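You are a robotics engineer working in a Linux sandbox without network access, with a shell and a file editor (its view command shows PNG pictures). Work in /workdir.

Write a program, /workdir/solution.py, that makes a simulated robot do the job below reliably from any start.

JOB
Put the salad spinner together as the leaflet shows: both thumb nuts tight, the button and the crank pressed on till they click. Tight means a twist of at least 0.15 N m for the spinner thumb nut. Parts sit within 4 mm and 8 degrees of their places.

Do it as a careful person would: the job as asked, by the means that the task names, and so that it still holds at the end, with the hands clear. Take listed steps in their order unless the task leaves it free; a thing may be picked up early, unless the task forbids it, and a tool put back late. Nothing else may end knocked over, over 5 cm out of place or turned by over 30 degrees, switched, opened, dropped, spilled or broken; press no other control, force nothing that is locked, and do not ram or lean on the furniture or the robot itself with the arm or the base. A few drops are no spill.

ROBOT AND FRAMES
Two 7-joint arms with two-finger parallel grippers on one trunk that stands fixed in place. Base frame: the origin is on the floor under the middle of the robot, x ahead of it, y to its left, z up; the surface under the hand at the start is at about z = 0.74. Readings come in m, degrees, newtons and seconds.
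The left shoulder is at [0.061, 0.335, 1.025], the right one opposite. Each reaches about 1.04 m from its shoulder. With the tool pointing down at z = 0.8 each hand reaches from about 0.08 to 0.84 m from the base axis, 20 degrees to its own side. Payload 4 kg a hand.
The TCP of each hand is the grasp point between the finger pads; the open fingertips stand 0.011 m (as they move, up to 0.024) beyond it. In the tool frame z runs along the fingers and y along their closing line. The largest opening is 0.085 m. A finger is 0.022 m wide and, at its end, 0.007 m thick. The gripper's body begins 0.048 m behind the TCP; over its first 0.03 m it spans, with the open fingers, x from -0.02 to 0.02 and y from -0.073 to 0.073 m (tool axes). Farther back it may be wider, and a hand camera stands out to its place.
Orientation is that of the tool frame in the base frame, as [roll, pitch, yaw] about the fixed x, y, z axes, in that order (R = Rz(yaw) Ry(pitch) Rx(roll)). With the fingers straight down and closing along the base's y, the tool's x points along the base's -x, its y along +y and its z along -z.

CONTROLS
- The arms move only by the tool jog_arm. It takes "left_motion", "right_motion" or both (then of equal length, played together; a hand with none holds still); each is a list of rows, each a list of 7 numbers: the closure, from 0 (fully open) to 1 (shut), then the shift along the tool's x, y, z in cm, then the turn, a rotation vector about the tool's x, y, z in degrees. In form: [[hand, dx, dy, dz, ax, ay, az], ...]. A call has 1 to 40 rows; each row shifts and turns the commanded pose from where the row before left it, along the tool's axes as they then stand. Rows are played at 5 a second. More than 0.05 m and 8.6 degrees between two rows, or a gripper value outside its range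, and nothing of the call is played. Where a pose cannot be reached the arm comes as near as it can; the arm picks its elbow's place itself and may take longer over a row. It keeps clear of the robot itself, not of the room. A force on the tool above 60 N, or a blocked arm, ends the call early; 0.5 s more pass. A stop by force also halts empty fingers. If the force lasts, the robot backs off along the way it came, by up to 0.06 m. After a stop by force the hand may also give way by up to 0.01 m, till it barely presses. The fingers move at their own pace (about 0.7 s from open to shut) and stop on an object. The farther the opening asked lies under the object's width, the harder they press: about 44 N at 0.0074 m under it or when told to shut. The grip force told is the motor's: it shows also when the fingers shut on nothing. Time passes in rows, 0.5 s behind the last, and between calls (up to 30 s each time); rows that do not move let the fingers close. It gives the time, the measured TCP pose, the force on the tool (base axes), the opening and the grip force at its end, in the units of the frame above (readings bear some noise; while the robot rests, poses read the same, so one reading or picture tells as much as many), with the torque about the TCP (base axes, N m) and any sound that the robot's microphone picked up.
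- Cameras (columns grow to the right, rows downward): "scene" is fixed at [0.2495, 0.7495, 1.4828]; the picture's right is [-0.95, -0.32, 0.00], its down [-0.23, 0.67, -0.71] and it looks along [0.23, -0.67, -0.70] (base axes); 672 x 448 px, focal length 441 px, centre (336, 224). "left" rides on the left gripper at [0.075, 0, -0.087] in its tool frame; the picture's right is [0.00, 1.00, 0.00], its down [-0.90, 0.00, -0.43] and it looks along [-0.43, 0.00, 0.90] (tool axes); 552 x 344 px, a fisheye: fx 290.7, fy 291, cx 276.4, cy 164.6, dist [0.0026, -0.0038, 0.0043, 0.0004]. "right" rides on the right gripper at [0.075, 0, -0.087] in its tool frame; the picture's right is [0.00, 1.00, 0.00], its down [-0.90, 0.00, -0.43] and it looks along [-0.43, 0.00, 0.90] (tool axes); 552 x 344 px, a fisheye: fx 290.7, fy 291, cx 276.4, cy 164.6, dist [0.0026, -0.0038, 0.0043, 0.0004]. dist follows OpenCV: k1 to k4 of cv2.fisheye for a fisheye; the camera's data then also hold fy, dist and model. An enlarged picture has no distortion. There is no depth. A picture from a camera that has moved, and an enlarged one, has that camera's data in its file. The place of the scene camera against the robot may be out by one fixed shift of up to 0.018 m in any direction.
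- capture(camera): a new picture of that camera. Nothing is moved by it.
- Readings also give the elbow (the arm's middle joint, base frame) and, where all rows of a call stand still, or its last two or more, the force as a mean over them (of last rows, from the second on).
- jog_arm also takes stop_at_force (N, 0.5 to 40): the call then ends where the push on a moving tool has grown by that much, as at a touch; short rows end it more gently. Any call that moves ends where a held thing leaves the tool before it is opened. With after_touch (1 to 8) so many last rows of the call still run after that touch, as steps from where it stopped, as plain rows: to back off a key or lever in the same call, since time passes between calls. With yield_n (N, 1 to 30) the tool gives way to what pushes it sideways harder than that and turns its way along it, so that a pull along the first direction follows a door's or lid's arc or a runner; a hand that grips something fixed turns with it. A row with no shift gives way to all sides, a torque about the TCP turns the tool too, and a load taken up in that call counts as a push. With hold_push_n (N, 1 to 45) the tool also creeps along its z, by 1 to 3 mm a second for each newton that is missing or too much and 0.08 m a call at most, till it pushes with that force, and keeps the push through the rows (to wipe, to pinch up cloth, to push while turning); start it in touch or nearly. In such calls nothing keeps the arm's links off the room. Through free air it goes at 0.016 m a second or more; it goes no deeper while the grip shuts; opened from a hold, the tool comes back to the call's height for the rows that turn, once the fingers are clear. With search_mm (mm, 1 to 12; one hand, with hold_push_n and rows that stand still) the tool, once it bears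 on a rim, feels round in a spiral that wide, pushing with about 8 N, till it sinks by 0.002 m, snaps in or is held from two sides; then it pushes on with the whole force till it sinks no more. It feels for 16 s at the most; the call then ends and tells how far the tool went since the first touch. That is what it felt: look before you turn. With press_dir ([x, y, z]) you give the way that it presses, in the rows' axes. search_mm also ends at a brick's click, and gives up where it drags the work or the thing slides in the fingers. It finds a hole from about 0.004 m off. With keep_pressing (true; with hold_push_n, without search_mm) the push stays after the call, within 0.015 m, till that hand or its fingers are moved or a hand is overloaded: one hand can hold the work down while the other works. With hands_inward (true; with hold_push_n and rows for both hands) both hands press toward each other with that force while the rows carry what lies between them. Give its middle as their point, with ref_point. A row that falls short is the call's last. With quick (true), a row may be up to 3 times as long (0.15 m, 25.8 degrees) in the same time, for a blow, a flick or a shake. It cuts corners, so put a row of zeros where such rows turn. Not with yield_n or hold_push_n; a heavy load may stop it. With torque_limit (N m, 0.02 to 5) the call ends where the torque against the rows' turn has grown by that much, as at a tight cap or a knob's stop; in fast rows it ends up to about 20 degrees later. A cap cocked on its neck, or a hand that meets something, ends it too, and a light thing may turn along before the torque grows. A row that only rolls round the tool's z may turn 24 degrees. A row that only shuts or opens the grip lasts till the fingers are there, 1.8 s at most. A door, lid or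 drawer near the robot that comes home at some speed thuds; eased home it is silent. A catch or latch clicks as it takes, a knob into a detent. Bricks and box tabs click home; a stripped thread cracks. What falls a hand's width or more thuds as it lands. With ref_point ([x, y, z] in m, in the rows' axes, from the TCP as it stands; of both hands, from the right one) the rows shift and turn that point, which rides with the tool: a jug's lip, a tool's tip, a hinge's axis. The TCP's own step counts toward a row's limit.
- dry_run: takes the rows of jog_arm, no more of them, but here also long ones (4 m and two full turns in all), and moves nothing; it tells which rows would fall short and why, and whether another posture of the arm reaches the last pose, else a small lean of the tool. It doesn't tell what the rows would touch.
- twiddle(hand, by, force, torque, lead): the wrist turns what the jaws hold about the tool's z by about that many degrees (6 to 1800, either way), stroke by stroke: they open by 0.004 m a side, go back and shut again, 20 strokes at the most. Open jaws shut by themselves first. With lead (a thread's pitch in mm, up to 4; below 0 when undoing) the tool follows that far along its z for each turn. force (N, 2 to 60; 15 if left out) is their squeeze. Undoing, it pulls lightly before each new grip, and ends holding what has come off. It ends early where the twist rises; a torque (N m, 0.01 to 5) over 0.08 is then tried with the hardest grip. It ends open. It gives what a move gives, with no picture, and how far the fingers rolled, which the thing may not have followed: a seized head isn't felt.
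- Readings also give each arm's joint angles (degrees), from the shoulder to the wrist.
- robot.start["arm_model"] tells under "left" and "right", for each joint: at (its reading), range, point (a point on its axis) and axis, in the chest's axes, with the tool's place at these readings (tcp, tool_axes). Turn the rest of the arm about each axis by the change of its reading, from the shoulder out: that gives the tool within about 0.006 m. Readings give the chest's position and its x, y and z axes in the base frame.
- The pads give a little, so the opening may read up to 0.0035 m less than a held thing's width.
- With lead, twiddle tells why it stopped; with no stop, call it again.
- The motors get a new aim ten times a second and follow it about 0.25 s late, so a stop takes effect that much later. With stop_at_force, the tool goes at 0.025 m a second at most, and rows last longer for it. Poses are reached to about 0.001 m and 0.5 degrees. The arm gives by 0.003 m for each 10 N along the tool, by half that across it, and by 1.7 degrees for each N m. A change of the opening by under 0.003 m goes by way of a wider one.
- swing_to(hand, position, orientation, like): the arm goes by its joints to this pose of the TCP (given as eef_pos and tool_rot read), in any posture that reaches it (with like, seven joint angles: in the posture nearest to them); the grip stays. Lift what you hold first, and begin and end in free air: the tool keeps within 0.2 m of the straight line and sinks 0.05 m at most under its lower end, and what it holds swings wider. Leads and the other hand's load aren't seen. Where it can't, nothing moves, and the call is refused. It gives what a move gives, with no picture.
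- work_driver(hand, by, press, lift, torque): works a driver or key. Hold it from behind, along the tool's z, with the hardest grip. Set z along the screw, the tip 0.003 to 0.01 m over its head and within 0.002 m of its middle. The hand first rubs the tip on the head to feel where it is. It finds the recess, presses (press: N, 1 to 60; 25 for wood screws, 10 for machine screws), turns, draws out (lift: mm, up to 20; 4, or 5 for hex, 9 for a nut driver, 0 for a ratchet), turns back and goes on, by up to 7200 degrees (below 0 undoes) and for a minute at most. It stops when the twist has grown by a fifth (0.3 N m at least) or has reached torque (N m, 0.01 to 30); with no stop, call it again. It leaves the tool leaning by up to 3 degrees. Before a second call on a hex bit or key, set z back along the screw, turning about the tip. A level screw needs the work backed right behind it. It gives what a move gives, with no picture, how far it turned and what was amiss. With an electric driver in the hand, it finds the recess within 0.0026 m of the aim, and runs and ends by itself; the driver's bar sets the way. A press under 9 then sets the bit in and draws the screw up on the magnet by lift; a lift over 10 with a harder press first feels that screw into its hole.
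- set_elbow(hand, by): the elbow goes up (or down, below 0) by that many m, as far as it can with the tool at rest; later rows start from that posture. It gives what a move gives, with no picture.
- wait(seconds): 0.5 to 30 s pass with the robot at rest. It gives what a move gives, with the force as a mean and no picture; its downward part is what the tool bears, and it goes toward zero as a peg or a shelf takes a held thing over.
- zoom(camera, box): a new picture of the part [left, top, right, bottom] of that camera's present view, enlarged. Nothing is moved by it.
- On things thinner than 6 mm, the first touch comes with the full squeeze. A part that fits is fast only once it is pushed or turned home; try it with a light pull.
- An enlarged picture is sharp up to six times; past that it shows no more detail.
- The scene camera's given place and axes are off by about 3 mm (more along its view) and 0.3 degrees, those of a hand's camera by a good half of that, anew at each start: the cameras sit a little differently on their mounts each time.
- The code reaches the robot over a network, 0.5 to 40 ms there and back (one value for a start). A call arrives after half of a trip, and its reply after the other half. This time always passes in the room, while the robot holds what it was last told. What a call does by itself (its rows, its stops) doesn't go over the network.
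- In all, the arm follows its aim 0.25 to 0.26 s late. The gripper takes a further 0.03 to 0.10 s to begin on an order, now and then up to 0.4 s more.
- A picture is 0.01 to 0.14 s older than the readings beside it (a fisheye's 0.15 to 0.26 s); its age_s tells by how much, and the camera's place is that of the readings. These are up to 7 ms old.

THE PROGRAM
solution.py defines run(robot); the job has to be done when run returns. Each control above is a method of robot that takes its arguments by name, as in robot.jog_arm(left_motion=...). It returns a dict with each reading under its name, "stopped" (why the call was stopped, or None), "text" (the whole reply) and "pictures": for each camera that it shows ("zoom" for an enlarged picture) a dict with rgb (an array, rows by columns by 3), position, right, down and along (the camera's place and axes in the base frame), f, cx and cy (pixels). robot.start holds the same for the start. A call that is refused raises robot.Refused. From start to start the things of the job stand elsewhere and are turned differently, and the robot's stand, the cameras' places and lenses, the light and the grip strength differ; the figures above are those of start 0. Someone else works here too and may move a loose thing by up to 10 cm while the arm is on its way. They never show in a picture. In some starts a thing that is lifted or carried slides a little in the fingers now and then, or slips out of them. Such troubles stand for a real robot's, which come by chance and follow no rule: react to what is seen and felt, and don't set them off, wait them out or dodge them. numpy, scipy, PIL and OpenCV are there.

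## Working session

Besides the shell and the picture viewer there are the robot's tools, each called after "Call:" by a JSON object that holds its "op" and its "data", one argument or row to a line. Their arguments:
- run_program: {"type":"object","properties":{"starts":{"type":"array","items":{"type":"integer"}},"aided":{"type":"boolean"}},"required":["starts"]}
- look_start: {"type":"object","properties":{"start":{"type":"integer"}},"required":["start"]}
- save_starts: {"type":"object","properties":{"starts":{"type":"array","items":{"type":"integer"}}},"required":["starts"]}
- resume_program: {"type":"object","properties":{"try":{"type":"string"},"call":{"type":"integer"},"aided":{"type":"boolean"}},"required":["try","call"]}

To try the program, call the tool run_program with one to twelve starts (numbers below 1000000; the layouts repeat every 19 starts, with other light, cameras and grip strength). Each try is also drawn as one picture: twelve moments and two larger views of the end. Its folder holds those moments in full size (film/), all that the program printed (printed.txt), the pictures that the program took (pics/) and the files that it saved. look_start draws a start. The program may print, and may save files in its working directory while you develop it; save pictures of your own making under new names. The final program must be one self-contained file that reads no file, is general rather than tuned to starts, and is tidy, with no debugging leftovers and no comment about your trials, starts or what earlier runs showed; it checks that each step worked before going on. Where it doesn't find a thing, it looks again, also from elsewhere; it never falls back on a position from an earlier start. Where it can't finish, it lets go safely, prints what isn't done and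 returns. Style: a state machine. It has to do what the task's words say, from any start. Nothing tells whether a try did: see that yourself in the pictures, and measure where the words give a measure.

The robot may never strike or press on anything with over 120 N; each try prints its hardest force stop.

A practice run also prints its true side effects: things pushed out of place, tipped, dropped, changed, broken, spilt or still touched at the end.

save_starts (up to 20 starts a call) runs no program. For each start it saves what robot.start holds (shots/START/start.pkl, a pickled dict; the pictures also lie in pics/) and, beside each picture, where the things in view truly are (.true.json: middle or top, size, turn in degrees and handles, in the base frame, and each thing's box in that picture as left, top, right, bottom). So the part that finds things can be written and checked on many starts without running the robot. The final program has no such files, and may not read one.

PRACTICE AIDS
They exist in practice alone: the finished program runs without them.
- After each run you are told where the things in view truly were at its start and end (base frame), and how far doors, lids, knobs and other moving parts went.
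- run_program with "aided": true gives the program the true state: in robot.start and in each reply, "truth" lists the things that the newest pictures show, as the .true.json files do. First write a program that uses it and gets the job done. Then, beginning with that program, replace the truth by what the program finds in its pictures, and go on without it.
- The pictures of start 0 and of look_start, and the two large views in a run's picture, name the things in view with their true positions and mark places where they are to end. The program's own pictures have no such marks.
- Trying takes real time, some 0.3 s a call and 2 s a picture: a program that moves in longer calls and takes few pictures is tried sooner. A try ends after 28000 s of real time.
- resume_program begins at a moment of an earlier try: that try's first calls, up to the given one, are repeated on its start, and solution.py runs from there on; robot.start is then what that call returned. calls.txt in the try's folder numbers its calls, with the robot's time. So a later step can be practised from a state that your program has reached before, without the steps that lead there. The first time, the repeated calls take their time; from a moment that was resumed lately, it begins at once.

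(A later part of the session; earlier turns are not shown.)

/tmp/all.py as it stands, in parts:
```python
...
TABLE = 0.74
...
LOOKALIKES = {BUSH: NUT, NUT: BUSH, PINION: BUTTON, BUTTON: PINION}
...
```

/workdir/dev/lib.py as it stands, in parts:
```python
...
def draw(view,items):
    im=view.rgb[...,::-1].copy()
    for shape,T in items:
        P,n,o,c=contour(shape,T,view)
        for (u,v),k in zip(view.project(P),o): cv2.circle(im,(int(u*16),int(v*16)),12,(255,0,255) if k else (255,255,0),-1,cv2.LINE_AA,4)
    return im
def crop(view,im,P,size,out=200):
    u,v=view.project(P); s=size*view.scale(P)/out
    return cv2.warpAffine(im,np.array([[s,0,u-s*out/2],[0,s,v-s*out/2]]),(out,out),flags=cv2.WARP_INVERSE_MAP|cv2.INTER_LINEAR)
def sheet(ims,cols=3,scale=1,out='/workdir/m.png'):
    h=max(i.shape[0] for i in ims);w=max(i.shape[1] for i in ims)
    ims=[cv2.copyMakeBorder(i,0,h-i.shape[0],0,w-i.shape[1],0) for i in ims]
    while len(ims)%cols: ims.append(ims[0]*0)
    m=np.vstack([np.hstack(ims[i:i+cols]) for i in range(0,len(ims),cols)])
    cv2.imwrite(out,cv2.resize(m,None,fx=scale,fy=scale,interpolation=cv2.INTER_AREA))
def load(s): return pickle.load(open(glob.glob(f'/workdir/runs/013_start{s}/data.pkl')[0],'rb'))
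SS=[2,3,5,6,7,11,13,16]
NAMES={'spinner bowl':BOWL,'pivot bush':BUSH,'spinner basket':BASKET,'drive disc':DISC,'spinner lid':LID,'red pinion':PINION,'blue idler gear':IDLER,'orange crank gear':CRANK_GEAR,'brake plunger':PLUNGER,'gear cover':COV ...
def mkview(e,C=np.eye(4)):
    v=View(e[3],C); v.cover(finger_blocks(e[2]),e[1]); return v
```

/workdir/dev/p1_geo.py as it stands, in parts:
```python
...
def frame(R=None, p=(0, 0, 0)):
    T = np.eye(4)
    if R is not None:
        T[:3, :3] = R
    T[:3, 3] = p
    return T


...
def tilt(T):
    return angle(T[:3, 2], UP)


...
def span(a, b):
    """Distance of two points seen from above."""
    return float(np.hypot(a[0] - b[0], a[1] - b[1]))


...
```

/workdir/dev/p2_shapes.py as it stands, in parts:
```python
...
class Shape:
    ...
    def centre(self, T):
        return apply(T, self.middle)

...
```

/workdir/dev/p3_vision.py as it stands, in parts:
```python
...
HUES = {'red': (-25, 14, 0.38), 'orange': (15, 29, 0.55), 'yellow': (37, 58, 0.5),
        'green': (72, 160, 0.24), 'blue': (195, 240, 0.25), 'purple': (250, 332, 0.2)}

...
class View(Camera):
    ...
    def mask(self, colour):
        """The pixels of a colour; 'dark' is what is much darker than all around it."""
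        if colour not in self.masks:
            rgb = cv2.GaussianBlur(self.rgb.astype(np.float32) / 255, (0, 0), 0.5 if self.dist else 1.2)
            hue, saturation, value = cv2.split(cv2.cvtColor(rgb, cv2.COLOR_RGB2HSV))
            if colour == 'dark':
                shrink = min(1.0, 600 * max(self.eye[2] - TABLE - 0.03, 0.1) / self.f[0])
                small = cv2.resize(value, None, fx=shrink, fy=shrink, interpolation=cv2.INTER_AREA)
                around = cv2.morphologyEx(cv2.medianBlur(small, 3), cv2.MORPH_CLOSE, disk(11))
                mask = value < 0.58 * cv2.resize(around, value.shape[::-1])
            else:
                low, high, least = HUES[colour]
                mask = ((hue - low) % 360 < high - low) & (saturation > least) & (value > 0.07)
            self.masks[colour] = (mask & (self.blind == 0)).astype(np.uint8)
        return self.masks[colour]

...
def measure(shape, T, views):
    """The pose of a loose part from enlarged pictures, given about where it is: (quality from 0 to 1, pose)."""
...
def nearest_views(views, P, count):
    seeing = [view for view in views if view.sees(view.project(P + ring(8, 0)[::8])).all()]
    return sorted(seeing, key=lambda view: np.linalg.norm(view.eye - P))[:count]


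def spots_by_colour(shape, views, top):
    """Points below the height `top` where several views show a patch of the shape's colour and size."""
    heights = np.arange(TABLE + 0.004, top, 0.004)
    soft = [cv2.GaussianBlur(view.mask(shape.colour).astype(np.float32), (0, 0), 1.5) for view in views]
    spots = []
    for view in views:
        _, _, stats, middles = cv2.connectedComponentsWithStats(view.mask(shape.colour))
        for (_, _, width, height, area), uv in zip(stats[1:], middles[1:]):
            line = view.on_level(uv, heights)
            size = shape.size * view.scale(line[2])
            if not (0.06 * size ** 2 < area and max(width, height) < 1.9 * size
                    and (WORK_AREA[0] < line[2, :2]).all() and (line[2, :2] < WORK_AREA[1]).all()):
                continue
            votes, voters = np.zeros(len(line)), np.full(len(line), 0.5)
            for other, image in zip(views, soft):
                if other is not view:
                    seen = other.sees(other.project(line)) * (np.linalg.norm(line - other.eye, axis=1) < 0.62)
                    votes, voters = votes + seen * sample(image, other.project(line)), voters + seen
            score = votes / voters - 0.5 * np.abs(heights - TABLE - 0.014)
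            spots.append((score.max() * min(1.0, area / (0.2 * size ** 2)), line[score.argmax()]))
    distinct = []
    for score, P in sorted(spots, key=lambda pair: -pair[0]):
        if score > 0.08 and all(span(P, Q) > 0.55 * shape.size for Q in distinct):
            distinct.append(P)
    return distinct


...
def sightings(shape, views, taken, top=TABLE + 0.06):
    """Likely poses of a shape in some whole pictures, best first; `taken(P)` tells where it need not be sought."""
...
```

```bash
cd /workdir/dev; cat p4_arm.py; cat lib.py; cat t5.py
```

```text
# ---------------------------------------------------------------- arms

class Trouble(Exception):
    """A step did not work out; the text says how."""


def reach_of_tips(gap):
    """How far the fingertips stand beyond the TCP at an opening."""
    return float(np.interp(gap, [0, 0.0126, 0.025, 0.0425, 0.059, 0.073, 0.085],
                           [0.0240, 0.0242, 0.0238, 0.0220, 0.0189, 0.0150, 0.0106]))


def lean_and_yaw(R):
    lean = rotvec(swing(-UP, R[:, 2])) if angle(-UP, R[:, 2]) > 1e-4 else np.zeros(3)
    return lean, heading(-(rot(-lean) @ R)[:, 0])


class Arm:
    def __init__(self, robot, side, log):
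        self.robot, self.side, self.log = robot, side, log
        model = robot.start['arm_model'][side]
        joints = np.array(model['point']) @ np.array(robot.start['chest axes']) + robot.start['chest position']
        self.shoulder = joints[1]
        self.upper = np.linalg.norm(joints[3] - joints[1])
        self.fore = np.linalg.norm(joints[5] - joints[3])
        self.wrist = np.linalg.norm(np.array(model['tcp']) - model['point'][5])
        self.roll_sign = np.sign(np.dot(model['axis'][6], model['tool_axes'][2]))
        self.sign = np.sign(self.shoulder[1])
        self.closure = 0.0
        self.correction = np.eye(4)
        self.take(robot.start)
        self.aim = self.T
        self.at_rest = True

    def take(self, reply):
        key = self.side + '_'
        self.reply = reply
        self.T = frame(Rotation.from_euler('xyz', reply[key + 'tool_rot'], degrees=True).as_matrix(),
                       reply[key + 'eef_pos'])
        self.gap, self.squeeze = reply[key + 'finger_gap'], reply[key + 'gripper_force']
        self.force, self.moment = np.array(reply[key + 'force']), np.array(reply[key + 'moment'])
        self.winding = 180 - self.roll_sign * reply[key + 'joint angles'][6]
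        self.elbow = np.array(reply[key + 'elbow'])
        self.log(self, reply)
        return reply

    @property
    def p(self):
        return self.T[:3, 3]

    def posture(self, T):
        """With the elbow at its highest: the wrist's distance, its bend, and the last joint's winding (0 to 360)."""
        z = T[:3, 2]
        out = T[:3, 3] - self.wrist * z - self.shoulder
        d = np.linalg.norm(out)
        hinge = unit(np.cross(UP, out))
        a = (self.upper ** 2 - self.fore ** 2 + d * d) / (2 * d)
        elbow = out / d * a + np.cross(out / d, hinge) * np.sqrt(max(self.upper ** 2 - a * a, 0))
        fore = unit(out - elbow)
        m = unit(np.cross(fore, z))
        winding = -np.degrees(np.arctan2(np.cross(m, T[:3, 1]) @ z, m @ T[:3, 1])) % 360
        return d, angle(fore, z), winding, angle(m, hinge)

    def strain(self, T):
        """0 for an easy pose, towards 1 near a joint's limit, above 1 for one that is out of reach."""
        d, bend, winding, twist = self.posture(T)
        longest = self.upper + self.fore
        return max(0, (0.31 - d) / 0.052, (d - longest + 0.09) / 0.075, (bend - 90) / 22, (35 - bend) / 22,
                   (abs(winding - 180) - 115) / 45, (twist - 80) / 40)

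    def rows(self, poses):
        rows, last = [], self.aim
        for T in poses:
            step = inv(last) @ T
            rows.append([float(x) for x in (self.closure, *step[:3, 3] * 100, *np.degrees(rotvec(step[:3, :3])))])
            last = T
        return rows

    def play(self, poses, **options):
        """Moves through the poses; returns why the move was stopped, or None."""
        for i in range(0, len(poses), 40):
            part = poses[i:i + 40]
            reply = self.take(self.robot.jog_arm(**{self.side + '_motion': self.rows(part)}, **options))
            self.at_rest = False
            self.aim = self.T if reply['stopped'] or 'hold_push_n' in options or 'yield_n' in options else part[-1]
            if reply['stopped']:
                return reply['stopped']
        return None

    def straight(self, A, B, step=0.035, turn=8.0):
        v = rotvec(A[:3, :3].T @ B[:3, :3])
        d = B[:3, 3] - A[:3, 3]
        count = int(np.ceil(max(np.linalg.norm(d) / step, np.degrees(np.linalg.norm(v)) / turn, 1e-6)))
        return [frame(A[:3, :3] @ rot(v * s), A[:3, 3] + d * s) for s in np.arange(1, count + 1) / count]

    def bearing(self, T):
        return heading(T[:3, 3] - self.wrist * T[:3, 2] - self.shoulder)

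    def wound(self, A, B, winding, step=0.04):
        """A straight way from A to B that turns the hand the way round that its last joint allows."""
        (lean_a, yaw_a), (lean_b, yaw_b) = lean_and_yaw(A[:3, :3]), lean_and_yaw(B[:3, :3])
        about_right = self.posture(B)[2] - winding + wrap(self.bearing(B) - self.bearing(A))
        turn = about_right + wrap(yaw_b - yaw_a - about_right)
        d = B[:3, 3] - A[:3, 3]
        sweep = np.hypot(turn, np.degrees(np.linalg.norm(lean_b - lean_a)))
        count = int(np.ceil(max(np.linalg.norm(d) / step, sweep / 7.8, 1e-6)))
        return [frame(rot(lean_a + (lean_b - lean_a) * s) @ tool_down(yaw_a + turn * s), A[:3, 3] + d * s)
                for s in np.arange(1, count + 1) / count]

    def move(self, T, step=0.035, **options):
        return self.play(self.straight(self.aim, T, step), **options)

    def set_gap(self, gap):
        self.closure = float(np.clip(1 - gap / 0.085, 0, 1))
        self.play([self.aim])

    def wait(self, seconds=0.5):
        self.take(self.robot.wait(seconds=seconds))
        self.at_rest = True

    def settle(self, T, within=0.25 * MM, tries=3):
        """Takes up what the arm falls short of a pose in free air."""
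        for _ in range(tries):
            if not self.at_rest:
                self.wait()
            miss = inv(self.T) @ T
            if np.linalg.norm(miss[:2, 3]) < within and np.linalg.norm(rotvec(miss[:3, :3])) < 0.005:
                return
            self.move(self.aim @ miss)

    def raise_elbow(self):
        self.take(self.robot.set_elbow(hand=self.side, by=0.3))
        self.at_rest = False
import sys,glob,pickle,json,os,time
sys.path.insert(0,'/workdir')
src=''.join(open(f).read() for f in sorted(glob.glob('/workdir/dev/p[0-9]*.py')))
open('/tmp/all.py','w').write(src)
exec(compile(src,'/tmp/all.py','exec'))
np.set_printoptions(precision=1,suppress=True,linewidth=200)
def draw(view,items):
    im=view.rgb[...,::-1].copy()
    for shape,T in items:
        P,n,o,c=contour(shape,T,view)
        for (u,v),k in zip(view.project(P),o): cv2.circle(im,(int(u*16),int(v*16)),12,(255,0,255) if k else (255,255,0),-1,cv2.LINE_AA,4)
    return im
def crop(view,im,P,size,out=200):
    u,v=view.project(P); s=size*view.scale(P)/out
    return cv2.warpAffine(im,np.array([[s,0,u-s*out/2],[0,s,v-s*out/2]]),(out,out),flags=cv2.WARP_INVERSE_MAP|cv2.INTER_LINEAR)
def sheet(ims,cols=3,scale=1,out='/workdir/m.png'):
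    h=max(i.shape[0] for i in ims);w=max(i.shape[1] for i in ims)
    ims=[cv2.copyMakeBorder(i,0,h-i.shape[0],0,w-i.shape[1],0) for i in ims]
    while len(ims)%cols: ims.append(ims[0]*0)
    m=np.vstack([np.hstack(ims[i:i+cols]) for i in range(0,len(ims),cols)])
    cv2.imwrite(out,cv2.resize(m,None,fx=scale,fy=scale,interpolation=cv2.INTER_AREA))
def load(s): return pickle.load(open(glob.glob(f'/workdir/runs/013_start{s}/data.pkl')[0],'rb'))
SS=[2,3,5,6,7,11,13,16]
NAMES={'spinner bowl':BOWL,'pivot bush':BUSH,'spinner basket':BASKET,'drive disc':DISC,'spinner lid':LID,'red pinion':PINION,'blue idler gear':IDLER,'orange crank gear':CRANK_GEAR,'brake plunger':PLUNGER,'gear cover':COVER,'spinner thumb nut':NUT,'brake button':BUTTON,'spinner crank':CRANK}
def mkview(e,C=np.eye(4)):
    v=View(e[3],C); v.cover(finger_blocks(e[2]),e[1]); return v
from lib import *
for s in ([int(a) for a in sys.argv[1:]] or SS):
    d=load(s); views=[mkview(d['survey'][k]) for k in (1,2,3,4,7,8,9,10)]; o=[]; t0=time.time()
    for n,sh in NAMES.items():
        f=sightings(sh,views,lambda P:False); tr=d['truth'][n]
        e=[min(np.linalg.norm(sh.centre(T)-t['centre']) for t in tr)*1e3 for _,T in f]
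        o.append(n.split()[-1][:4]+':'+','.join('%.2f'%q+('(%d)'%x if x<15 else 'X') for (q,_),x in list(zip(f,e))[:3 if sh.colour=='dark' else 2]))
    b=spots_by_edges(BOARD,views,TABLE,3)
    print(s,' '.join(o),[(round(q,2),*(T[:2,3]*1e3).round().astype(int).tolist(),round(heading(T[:,0]))) for q,T in b],'%.0fs'%(time.time()-t0))
```

```bash
cd /workdir/dev; sed -i 's/0.5 if self.dist else 1.2/1.2 if self.dist is None else 0.5/' p3_vision.py
python3 - <<'E'
s=open('p4_arm.py').read()
i=s.index('def reach_of_tips'); j=s.index('def lean_and_yaw')
open('p4_arm.py','w').write(s[:i]+s[j:])
E
cat x7.py; time python3 t5.py 2 3
```

```text
CAM=frame(np.array([[0,1,0],[-.902,0,-.4315],[-.4315,0,.902]]).T,[.075,0,-.087])
def run(robot):
    import time
    t0=time.time()
    L,R=Arm(robot,'left',log),Arm(robot,'right',log); data=dict(survey=[],looks=[],truth={},start={k:v for k,v in robot.start.items() if k!='pictures'})
    def keep(r):
        for t in r.get('truth',[]):
            l=data['truth'].setdefault(t['name'],[])
            if not any(span(t['centre'],o['centre'])<.004 for o in l): l.append(t)
    keep(robot.start)
    def go(a,T): a.play(a.wound(a.aim,T,a.winding,.048)); a.wait()
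    def pose(x,y,lean,z=1.06): return frame(about([0,1,0],-lean)@tool_down(180),[x,y,z])
    park={L:pose(.33,.40,0),R:pose(.33,-.34,0)}
    go(L,park[L]); L.raise_elbow(); go(R,park[R]); R.raise_elbow()
    for a,ys in((L,(.38,.13)),(R,(-.34,-.1))):
        for x,lean,k in((.36,0,0),(.5,0,0),(.62,15,0),(.62,15,1),(.5,0,1),(.36,0,1)):
            go(a,pose(x,ys[k],lean)); r=robot.capture(camera=a.side); keep(r); data['survey'].append((a.side,a.T,a.gap,r['pictures'][a.side]))
        go(a,park[a])
    things=[t for n,l in data['truth'].items() for t in l if 'board' not in n and 'leaflet' not in n]
    by=data['truth']['spinner bowl'][0]['centre'][1]; ymin=min(t['centre'][1] for t in things)
    for a in (L,R):
        pic=robot.start['pictures'][a.side]
        mine=sorted([t for t in things if (t['centre'][1]>=by)==(a is L)],key=lambda t:t['centre'][0])
        for t in mine:
            P=np.array(t['centre']); C=[]
            for lean in (0,18):
                X=pose(0,0,lean,1.04); c=X@CAM; v=View(dict(pic,position=c[:3,3],right=c[:3,0],down=c[:3,1],along=c[:3,2]))
                half=np.clip(max(t['size'])*.62*v.f[0]/(c[2,3]-P[2]),46,171)
                for u in (126,201,276,351,426):
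                    for w in (60,120,175):
                        if w<half or w+half>250 and w>120: continue
                        T=shifted(X,P-v.on_level((u,w),P[2])); d=unit((T@CAM)[:3,3]-P)
                        C.append((a.strain(T)*30+max(0,max(ymin+.02,-.6)-T[1,3])*900+max(0,a.sign*(by-T[1,3])-.06)*400+abs(angle(d,UP)-20)*.3+lean*.1,T,d,u,w))
            _,A,B=min(((p[0]+q[0]+abs(angle(p[2],q[2])-33)+np.linalg.norm(p[1][:3,3]-a.p)*15,p,q) for p in C for q in C),key=lambda e:e[0])
            got=[]
            for _,T,d,u,w in (A,B):
                go(a,T); s=int(half); r=robot.zoom(camera=a.side,box=[u-s,w-s,u+s,w+s]); keep(r); got.append((a.side,a.T,a.gap,r['pictures']['zoom']))
            data['looks'].append((t,got))
        go(a,park[a])
    pickle.dump(data,open('data.pkl','wb')); say('REAL',t0,time.time())
2 bowl:0.74(2),0.40X bush:0.66X,0.66(5),0.59X bask:0.84(4),0.58X disc:0.94(1) lid:0.96(2) pini:0.74(5),0.64X gear:0.80(1) gear:0.81(2) plun:0.74(1) cove:0.96(1),0.66X nut:0.91(2),0.89(2),0.50X butt:0.87(2),0.82X cran:0.83(1),0.48X [(0.67, 472, -144, 90), (0.51, 472, 404, 90), (0.33, 424, 164, 0)] 24s
3 bowl:0.79(1),0.45X bush:0.83(6),0.76X,0.65X bask:0.88(6),0.51X disc:0.95(3) lid:0.96(1),0.13X pini:0.77(3),0.62X gear:0.73(4) gear:0.94(3) plun:0.53(1) cove:0.95(1),0.64X nut:0.87(2),0.79(6),0.62X butt:0.81X,0.78(3) cran:0.84(1),0.37X [(0.63, 472, -244, 90), (0.51, 472, 304, 90), (0.31, 436, 4, 90)] 20s
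real	0m45.661s
user	0m44.490s
sys	0m2.227s
```

```bash
cd /workdir/dev; (python3 t5.py 5 6 7 > /tmp/a.txt &) ; python3 t5.py 11 13 16; sleep 3; cat /tmp/a.txt; python3 - <<'E'
from lib import *
d=load(2)
for n,l in d['truth'].items():
    for t in l: print(n,t if 'board' in n or 'crank' in n or 'leaf' in n else '')
E
```

```text
11 bowl:0.71(1),0.41X bush:0.86(3),0.60X,0.55X bask:0.86(5),0.58X disc:0.95(2) lid:0.96(2) pini:0.64(3),0.52X gear:0.90(1) gear:0.86(3) plun:0.77(1) cove:0.87(2),0.58X nut:0.91(2),0.89(2),0.56X butt:0.79X,0.71(1) cran:0.75(2),0.45X [(0.56, 424, -292, 90), (0.43, 420, 256, 90), (0.3, 376, 420, 178)] 20s
13 bowl:0.72(6),0.48X bush:0.74(5),0.64X,0.61X bask:0.87(5),0.60X disc:0.88(4) lid:0.92(11) pini:0.86(7),0.54X gear:0.67(4) gear:0.88(10) plun:0.58X cove:0.82(10),0.59X nut:0.90(1),0.85(4),0.56X butt:0.77X,0.76(0) cran:0.76X,0.50X [(0.6, 524, -348, 90), (0.52, 524, 208, 90), (0.37, 484, 376, 90)] 24s
16 bowl:0.77(2),0.47X bush:0.83(5),0.64X,0.62X bask:0.77(5),0.63X disc:0.84(3) lid:0.95(4),0.47X pini:0.70(1),0.42X gear:0.63(2) gear:0.84(3) plun: cove:0.83(4),0.53X nut:0.89(3),0.88(2),0.60X butt:0.77X,0.55(4) cran:0.65(5) [(0.63, 420, -344, 90), (0.52, 416, 216, 88), (0.39, 380, -84, 90)] 21s
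5 bowl:0.72(1),0.40X bush:0.76(1),0.68X,0.63X bask:0.87(7),0.59X disc:0.95(4) lid:0.95(3),0.54X pini:0.80(3),0.50X gear:0.84(3) gear:0.67(1) plun:0.51(1) cove:0.87(2),0.60X nut:0.87(4),0.79(2),0.57X butt:0.84X,0.70(2) cran:0.79(3) [(0.58, 472, -292, 90), (0.45, 472, 256, 90), (0.35, 436, 8, 90)] 20s
6 bowl:0.76(5),0.47X bush:0.78(10),0.74X,0.67X bask:0.69(3),0.54X disc:0.80(3) lid:0.94(7) pini:0.70(5),0.59X gear:0.79(6) gear:0.88(5) plun:0.55(2) cove:0.88(7),0.59X nut:0.83(5),0.73(7),0.56X butt:0.83X,0.79(3) cran:0.73(9),0.13X [(0.65, 472, -296, 90), (0.43, 472, 252, 90), (0.36, 432, 8, 90)] 23s
7 bowl:0.73(0),0.47X bush:0.73(3),0.64X,0.62X bask:0.88(6),0.68X disc:0.90(5) lid:0.96(1) pini:0.71(2),0.43X gear:0.77(2) gear:0.92(2) plun:0.54(7) cove:0.87(2),0.57X nut:0.89(3),0.87(3),0.50X butt:0.89X,0.64(4) cran:0.79(3),0.50X [(0.64, 424, -392, 90), (0.47, 420, 156, 90), (0.38, 384, 344, 90)] 19s
spinner bowl 
pivot bush 
spinner basket 
drive disc 
spinner lid 
red pinion 
blue idler gear 
orange crank gear {'name': 'orange crank gear', 'centre': [0.289, -0.041, 0.76], 'size': [0.04, 0.04, 0.04], 'yaw': -75.0, 'tilt': 0, 'foot_top_z': [0.74, 0.78]}
brake plunger 
gear cover 
spinner thumb nut 
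spinner thumb nut 
brake button 
spinner crank {'name': 'spinner crank', 'centre': [0.38, -0.287, 0.765], 'size': [0.02, 0.063, 0.046], 'yaw': 78.0, 'tilt': 22, 'foot_top_z': [0.732, 0.798]}
white salad spinner board {'name': 'white salad spinner board', 'centre': [0.471, 0.405, 0.744], 'size': [0.3, 0.32, 0.008], 'yaw': -90.0, 'tilt': 0, 'foot_top_z': [0.74, 0.748]}
grey salad spinner board {'name': 'grey salad spinner board', 'centre': [0.471, -0.145, 0.752], 'size': [0.3, 0.32, 0.024], 'yaw': -90.0, 'tilt': 0, 'foot_top_z': [0.74, 0.764]}
salad spinner leaflet {'name': 'salad spinner leaflet', 'centre': [0.81, 0.127, 0.873], 'size': [0.42, 0.193, 0.265], 'yaw': -92.0, 'tilt': 0, 'foot_top_z': [0.74, 1.005]}
```

```bash
cd /workdir/dev; cat > t6.py <<'E'
from lib import *
ims=[]
for s,n in ((13,'brake plunger'),(16,'brake plunger'),(13,'spinner crank'),(6,'brake plunger'),(3,'brake plunger')):
    d=load(s); views=[mkview(d['survey'][k]) for k in (1,2,3,4,7,8,9,10)]; sh=NAMES[n]
    P=np.array(d['truth'][n][0]['centre']); print(s,n,d['truth'][n][0])
    print([p*1e3 for p in spots_by_colour(sh,views,TABLE+.06)], [(round(q,2),sh.centre(T)*1e3) for q,T in sightings(sh,views,lambda P:False)])
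    for v in nearest_views(views,P,3):
        ims.append(crop(v,v.rgb[...,::-1].copy(),P,.1,160)); ims.append(crop(v,cv2.cvtColor(v.mask(sh.colour)*255,cv2.COLOR_GRAY2BGR),P,.1,160))
    while len(ims)%6: ims.append(ims[0]*0)
sheet(ims,6)
E
python3 t6.py
```

```text
13 brake plunger {'name': 'brake plunger', 'centre': [0.368, -0.526, 0.746], 'size': [0.013, 0.013, 0.036], 'yaw': 3.0, 'tilt': 90, 'foot_top_z': [0.738, 0.754]}
[array([ 376.6, -518.6,  764. ])] [(np.float64(0.58), array([ 375.9, -514.3,  763.8]))]
16 brake plunger {'name': 'brake plunger', 'centre': [0.305, -0.57, 0.758], 'size': [0.013, 0.013, 0.036], 'yaw': 33.0, 'tilt': 0, 'foot_top_z': [0.74, 0.776]}
[] []
13 spinner crank {'name': 'spinner crank', 'centre': [0.575, -0.523, 0.75], 'size': [0.02, 0.063, 0.046], 'yaw': 171.0, 'tilt': 90, 'foot_top_z': [0.739, 0.76]}
[array([ 570.4, -518.8,  756. ]), array([ 803.1, -195.5,  784. ]), array([ 816.7, -101.6,  784. ]), array([ 828.5, -234.3,  744. ])] [(np.float64(0.76), array([ 579.5, -521.4,  765. ])), (np.float64(0.5), array([813.9, -98.6, 786.9]))]
6 brake plunger {'name': 'brake plunger', 'centre': [0.387, -0.149, 0.766], 'size': [0.013, 0.013, 0.036], 'yaw': 52.0, 'tilt': 0, 'foot_top_z': [0.748, 0.784]}
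[array([ 389.4, -150.5,  768. ])] [(np.float64(0.55), array([ 389.3, -149.7,  767.4]))]
3 brake plunger {'name': 'brake plunger', 'centre': [0.338, -0.404, 0.758], 'size': [0.013, 0.013, 0.036], 'yaw': 105.0, 'tilt': 0, 'foot_top_z': [0.74, 0.776]}
[array([ 339.1, -401.5,  760. ])] [(np.float64(0.53), array([ 336.4, -403.9,  757.3]))]
```

View /workdir/m.png

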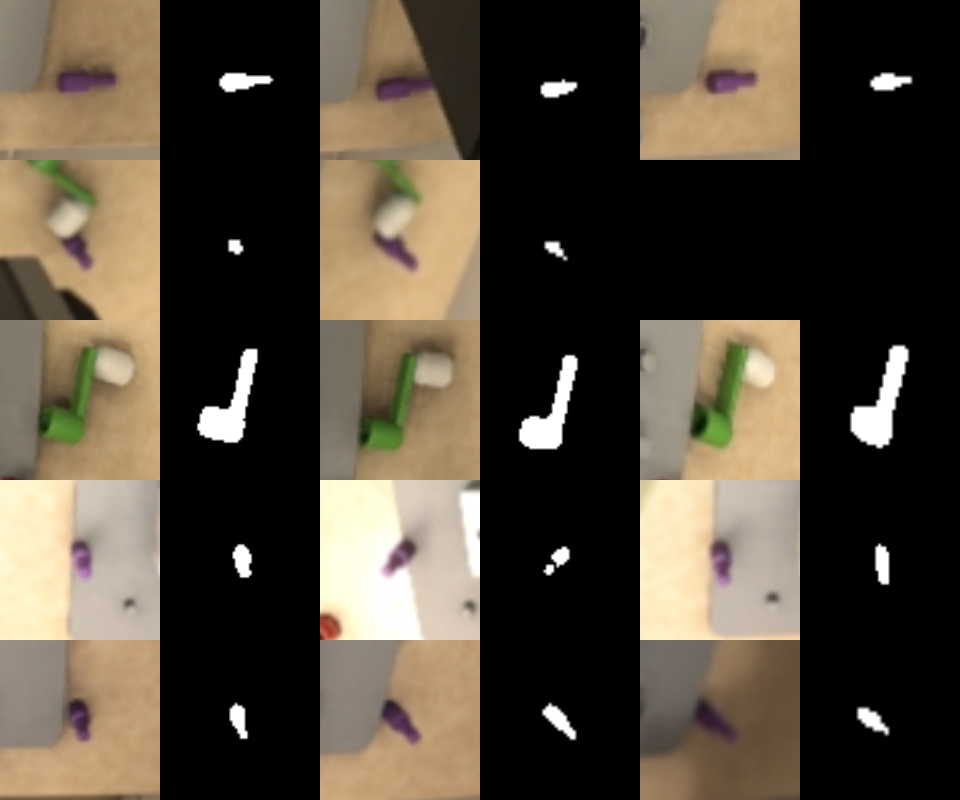

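```bash
cd /workdir/dev; sed -i "s/'purple': (250, 332, 0.2)/'purple': (250, 348, 0.18)/; s/if not (0.06 \* size \*\* 2 < area/if not (0.035 * size ** 2 < area/" p3_vision.py; python3 t6.py | grep -v name
cat > t7.py <<'E'
from lib import *
for s in ([int(a) for a in sys.argv[1:]] or SS):
    d=load(s); views=[mkview(d['survey'][k]) for k in (1,2,3,4,7,8,9,10)]; o=[]; ims=[]
    for t,got in d['looks']:
        sh=NAMES[t['name']]; t0=time.time(); P=np.array(t['centre']); vs=[mkview(e) for e in got]
        if sh.colour: T0=frame(None,P+[.004,-.005,.003]-sh.middle)
        else: T0=[T for q,T in sightings(sh,views,lambda Q:span(P,Q)>.03)][0]
        q,T=measure(sh,T0,vs)
        q2=measure(LOOKALIKES[sh],T0,vs)[0] if sh in LOOKALIKES else 0
        e=(sh.centre(T)-P)*1e3
        o.append('%s q%.2f%s e%s t%d/%d %.0fs'%(t['name'].split()[-1][:4],q,'/%.2f'%q2 if q2 else '',np.round(e).astype(int),round(tilt(T)),t['tilt'],time.time()-t0))
        ims+=[crop(v,draw(v,[(sh,T)]),sh.centre(T),sh.size*1.2) for v in vs]
    print(s,' | '.join(o)); sheet(ims,8,out=f'/tmp/m{s}.png')
E
(python3 t7.py 2 3 5 6 > /tmp/a.txt &) ; python3 t7.py 7 11 13 16; sleep 5; cat /tmp/a.txt
```

```text
[array([ 376.3, -519.2,  764. ])] [(np.float64(0.72), array([ 372.4, -526.8,  756.5]))]
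[array([ 299.4, -567.9,  760. ])] [(np.float64(0.52), array([ 299.4, -567.2,  758.4]))]
[array([ 570.4, -518.8,  756. ]), array([ 803.1, -195.5,  784. ]), array([ 816.7, -101.6,  784. ]), array([ 828.5, -234.3,  744. ])] [(np.float64(0.76), array([ 579.5, -521.4,  765. ])), (np.float64(0.5), array([813.9, -98.6, 786.9]))]
[array([ 389.5, -150.1,  768. ])] [(np.float64(0.7), array([ 389.9, -149.1,  774.9]))]
[array([ 333.7, -405.7,  752. ])] [(np.float64(0.65), array([ 335.5, -404.5,  757.4]))]
7 nut q0.81/0.49 e[-2  1 -1] t0/0 1s | butt q0.80/0.54 e[-2  3  0] t15/0 1s | bush q0.83/0.52 e[-2  1 -1] t0/0 1s | disc q0.89 e[-3  1 -1] t0/0 0s | bowl q0.81 e[-2  1 -2] t0/0 2s | nut q0.84/0.52 e[-2  1 -1] t0/0 1s | bask q0.71 e[-3  2 -2] t0/0 2s | plun q0.84 e[-2  1 -1] t89/90 0s | cove q0.89 e[-1  1  0] t0/0 3s | gear q0.90 e[-1  1 -1] t0/0 0s | gear q0.90 e[-1  1  0] t0/0 0s | lid q0.76 e[-1  0 -2] t0/0 1s | cran q0.85 e[-1  1  0] t21/22 0s | pini q0.86/0.74 e[-1  0  0] t0/0 0s
11 butt q0.80/0.56 e[-1  2 -1] t13/0 0s | nut q0.86/0.47 e[-1  1 -1] t0/0 0s | disc q0.95 e[-2  1 -1] t0/0 0s | bowl q0.80 e[-2  1 -2] t0/0 2s | nut q0.85 e[-1  1 -1] t0/0 0s | bush q0.80/0.56 e[-1  1 -2] t0/0 0s | bask q0.77 e[-1  1 -2] t0/0 2s | gear q0.85 e[1 0 0] t18/20 0s | pini q0.85/0.76 e[ 0 -1  1] t0/0 1s | cove q0.94 e[ 0 -1  0] t0/0 4s | cran q0.79 e[ 1  0 -1] t89/89 0s | plun q0.85 e[1 0 1] t0/0 0s | lid q0.77 e[1 0 0] t0/0 2s | gear q0.88 e[1 0 0] t0/0 0s
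13 nut q0.83/0.50 e[-1 -1 -2] t0/0 1s | butt q0.80/0.56 e[ 0 -1 -2] t0/0 1s | disc q0.92 e[-1 -1 -1] t0/0 0s | bowl q0.80 e[ 0 -1 -2] t1/0 1s | bask q0.72 e[ 0 -1 -2] t0/0 1s | nut q0.84/0.51 e[ 0 -1 -1] t0/0 0s | bush q0.84/0.57 e[ 0 -1 -1] t0/0 0s | gear q0.79 e[ 2 -1  6] t0/0 0s | plun q0.84 e[ 2 -4  5] t90/90 0s | cove q0.58 e[1 1 2] t4/0 2s | pini q0.94/0.72 e[4 0 8] t0/0 0s | cran q0.76 e[ 2 -2  3] t92/90 0s | lid q0.59 e[2 0 5] t2/0 1s | gear q0.85 e[  8  -2 -22] t152/0 0s
16 butt q0.77/0.53 e[-1 -2 -3] t0/0 0s | disc q0.91 e[-1 -2 -2] t0/0 0s | bask q0.72 e[-1 -1 -3] t6/5 1s | bowl q0.82 e[-1 -2 -3] t1/0 1s | nut q0.86/0.51 e[-1 -2 -2] t0/0 0s | nut q0.83/0.50 e[ 0 -1 -2] t12/0 0s | bush q0.75/0.61 e[ 0 -2 -6] t68/90 0s | gear q0.93 e[-4  0  0] t33/33 0s | gear q0.86 e[-4  1  2] t0/0 0s | plun q0.76 e[-5  1  1] t0/0 0s | pini q0.93/0.65 e[-4  1  1] t32/31 0s | cran q0.71 e[-4  2  1] t87/90 0s | cove q0.90 e[-4  1  2] t0/0 2s | lid q0.78 e[-4  2  1] t0/0 1s
2 bush q0.81/0.58 e[-1  1 -1] t0/0 1s | nut q0.86/0.51 e[-1  2  0] t0/0 1s | disc q0.93 e[-1  1  0] t0/0 0s | nut q0.81/0.48 e[0 1 2] t13/0 0s | bowl q0.77 e[-1  1  0] t0/0 2s | butt q0.88/0.58 e[-1  1  0] t0/0 1s | bask q0.80 e[-1  1 -1] t0/0 2s | gear q0.76 e[ 6 -4  1] t23/0 1s | pini q0.84/0.74 e[-1 -1 -7] t165/0 1s | cran q0.85 e[-1 -2  0] t21/22 1s | cove q0.93 e[-1 -1  0] t0/0 4s | plun q0.83 e[-1 -1  0] t0/0 0s | gear q0.92 e[-3 -2 -7] t157/0 0s | lid q0.75 e[-1 -2 -2] t1/0 2s
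3 nut q0.80/0.47 e[-1  2 -2] t0/0 0s | bush q0.81/0.56 e[-2  1 -2] t88/90 0s | butt q0.87/0.58 e[-1  2 -2] t0/0 1s | disc q0.92 e[-1  2 -1] t0/0 0s | nut q0.87/0.51 e[-1  1  0] t0/0 1s | bowl q0.87 e[-1  2 -2] t0/0 2s | bask q0.77 e[-1  2 -2] t0/0 2s | pini q0.93/0.66 e[-1 -1 -1] t29/29 1s | gear q0.84 e[ 1  1 -7] t156/0 1s | plun q0.76 e[-1  0  1] t0/0 0s | cove q0.90 e[-1 -1  0] t0/0 4s | lid q0.86 e[-1  0  0] t0/0 2s | cran q0.80 e[-1 -1 -1] t91/90 0s | gear q0.89 e[-1  0  2] t0/0 0s
5 butt q0.81/0.54 e[-1 -2 -2] t0/0 0s | nut q0.84/0.48 e[-1 -2 -3] t0/0 0s | disc q0.95 e[-2 -2 -3] t0/0 0s | bask q0.72 e[-2 -2 -3] t0/0 1s | bowl q0.83 e[-1 -2 -3] t0/0 1s | nut q0.83/0.49 e[-1 -2 -2] t10/0 0s | bush q0.88/0.60 e[-1 -2 -3] t0/0 0s | plun q0.78 e[ 2 -1  0] t0/0 0s | pini q0.90/0.74 e[ 2 -1  1] t0/0 1s | cove q0.84 e[ 2 -1  1] t7/7 2s | gear q0.83 e[ 3 -1  1] t0/0 0s | gear q0.89 e[ 2 -1  1] t0/0 0s | lid q0.85 e[ 2 -1  1] t0/0 1s | cran q0.78 e[ 3 -1  0] t93/90 0s
6 nut q0.82 e[ 1 -3  1] t0/0 0s | disc q0.94 e[ 0 -3  0] t0/0 0s | bask q0.80 e[ 0 -4  0] t5/5 1s | bowl q0.79 e[-1 -3  0] t1/0 1s | butt q0.84/0.55 e[ 0 -3 -2] t0/0 0s | bush q0.81/0.66 e[ 0 -3 -1] t92/90 0s | nut q0.77/0.48 e[ 0 -4 -3] t46/45 0s | gear q0.79 e[  6  -5 -23] t159/13 0s | pini q0.84/0.74 e[ 1 -1  3] t0/0 0s | plun q0.83 e[ 2 -1  4] t0/0 0s | cove q0.90 e[ 2 -1  5] t0/0 2s | gear q0.83 e[ 1 -1  2] t32/33 0s | cran q0.81 e[ 1 -1  3] t22/22 0s | lid q0.86 e[2 0 5] t0/0 1s
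```

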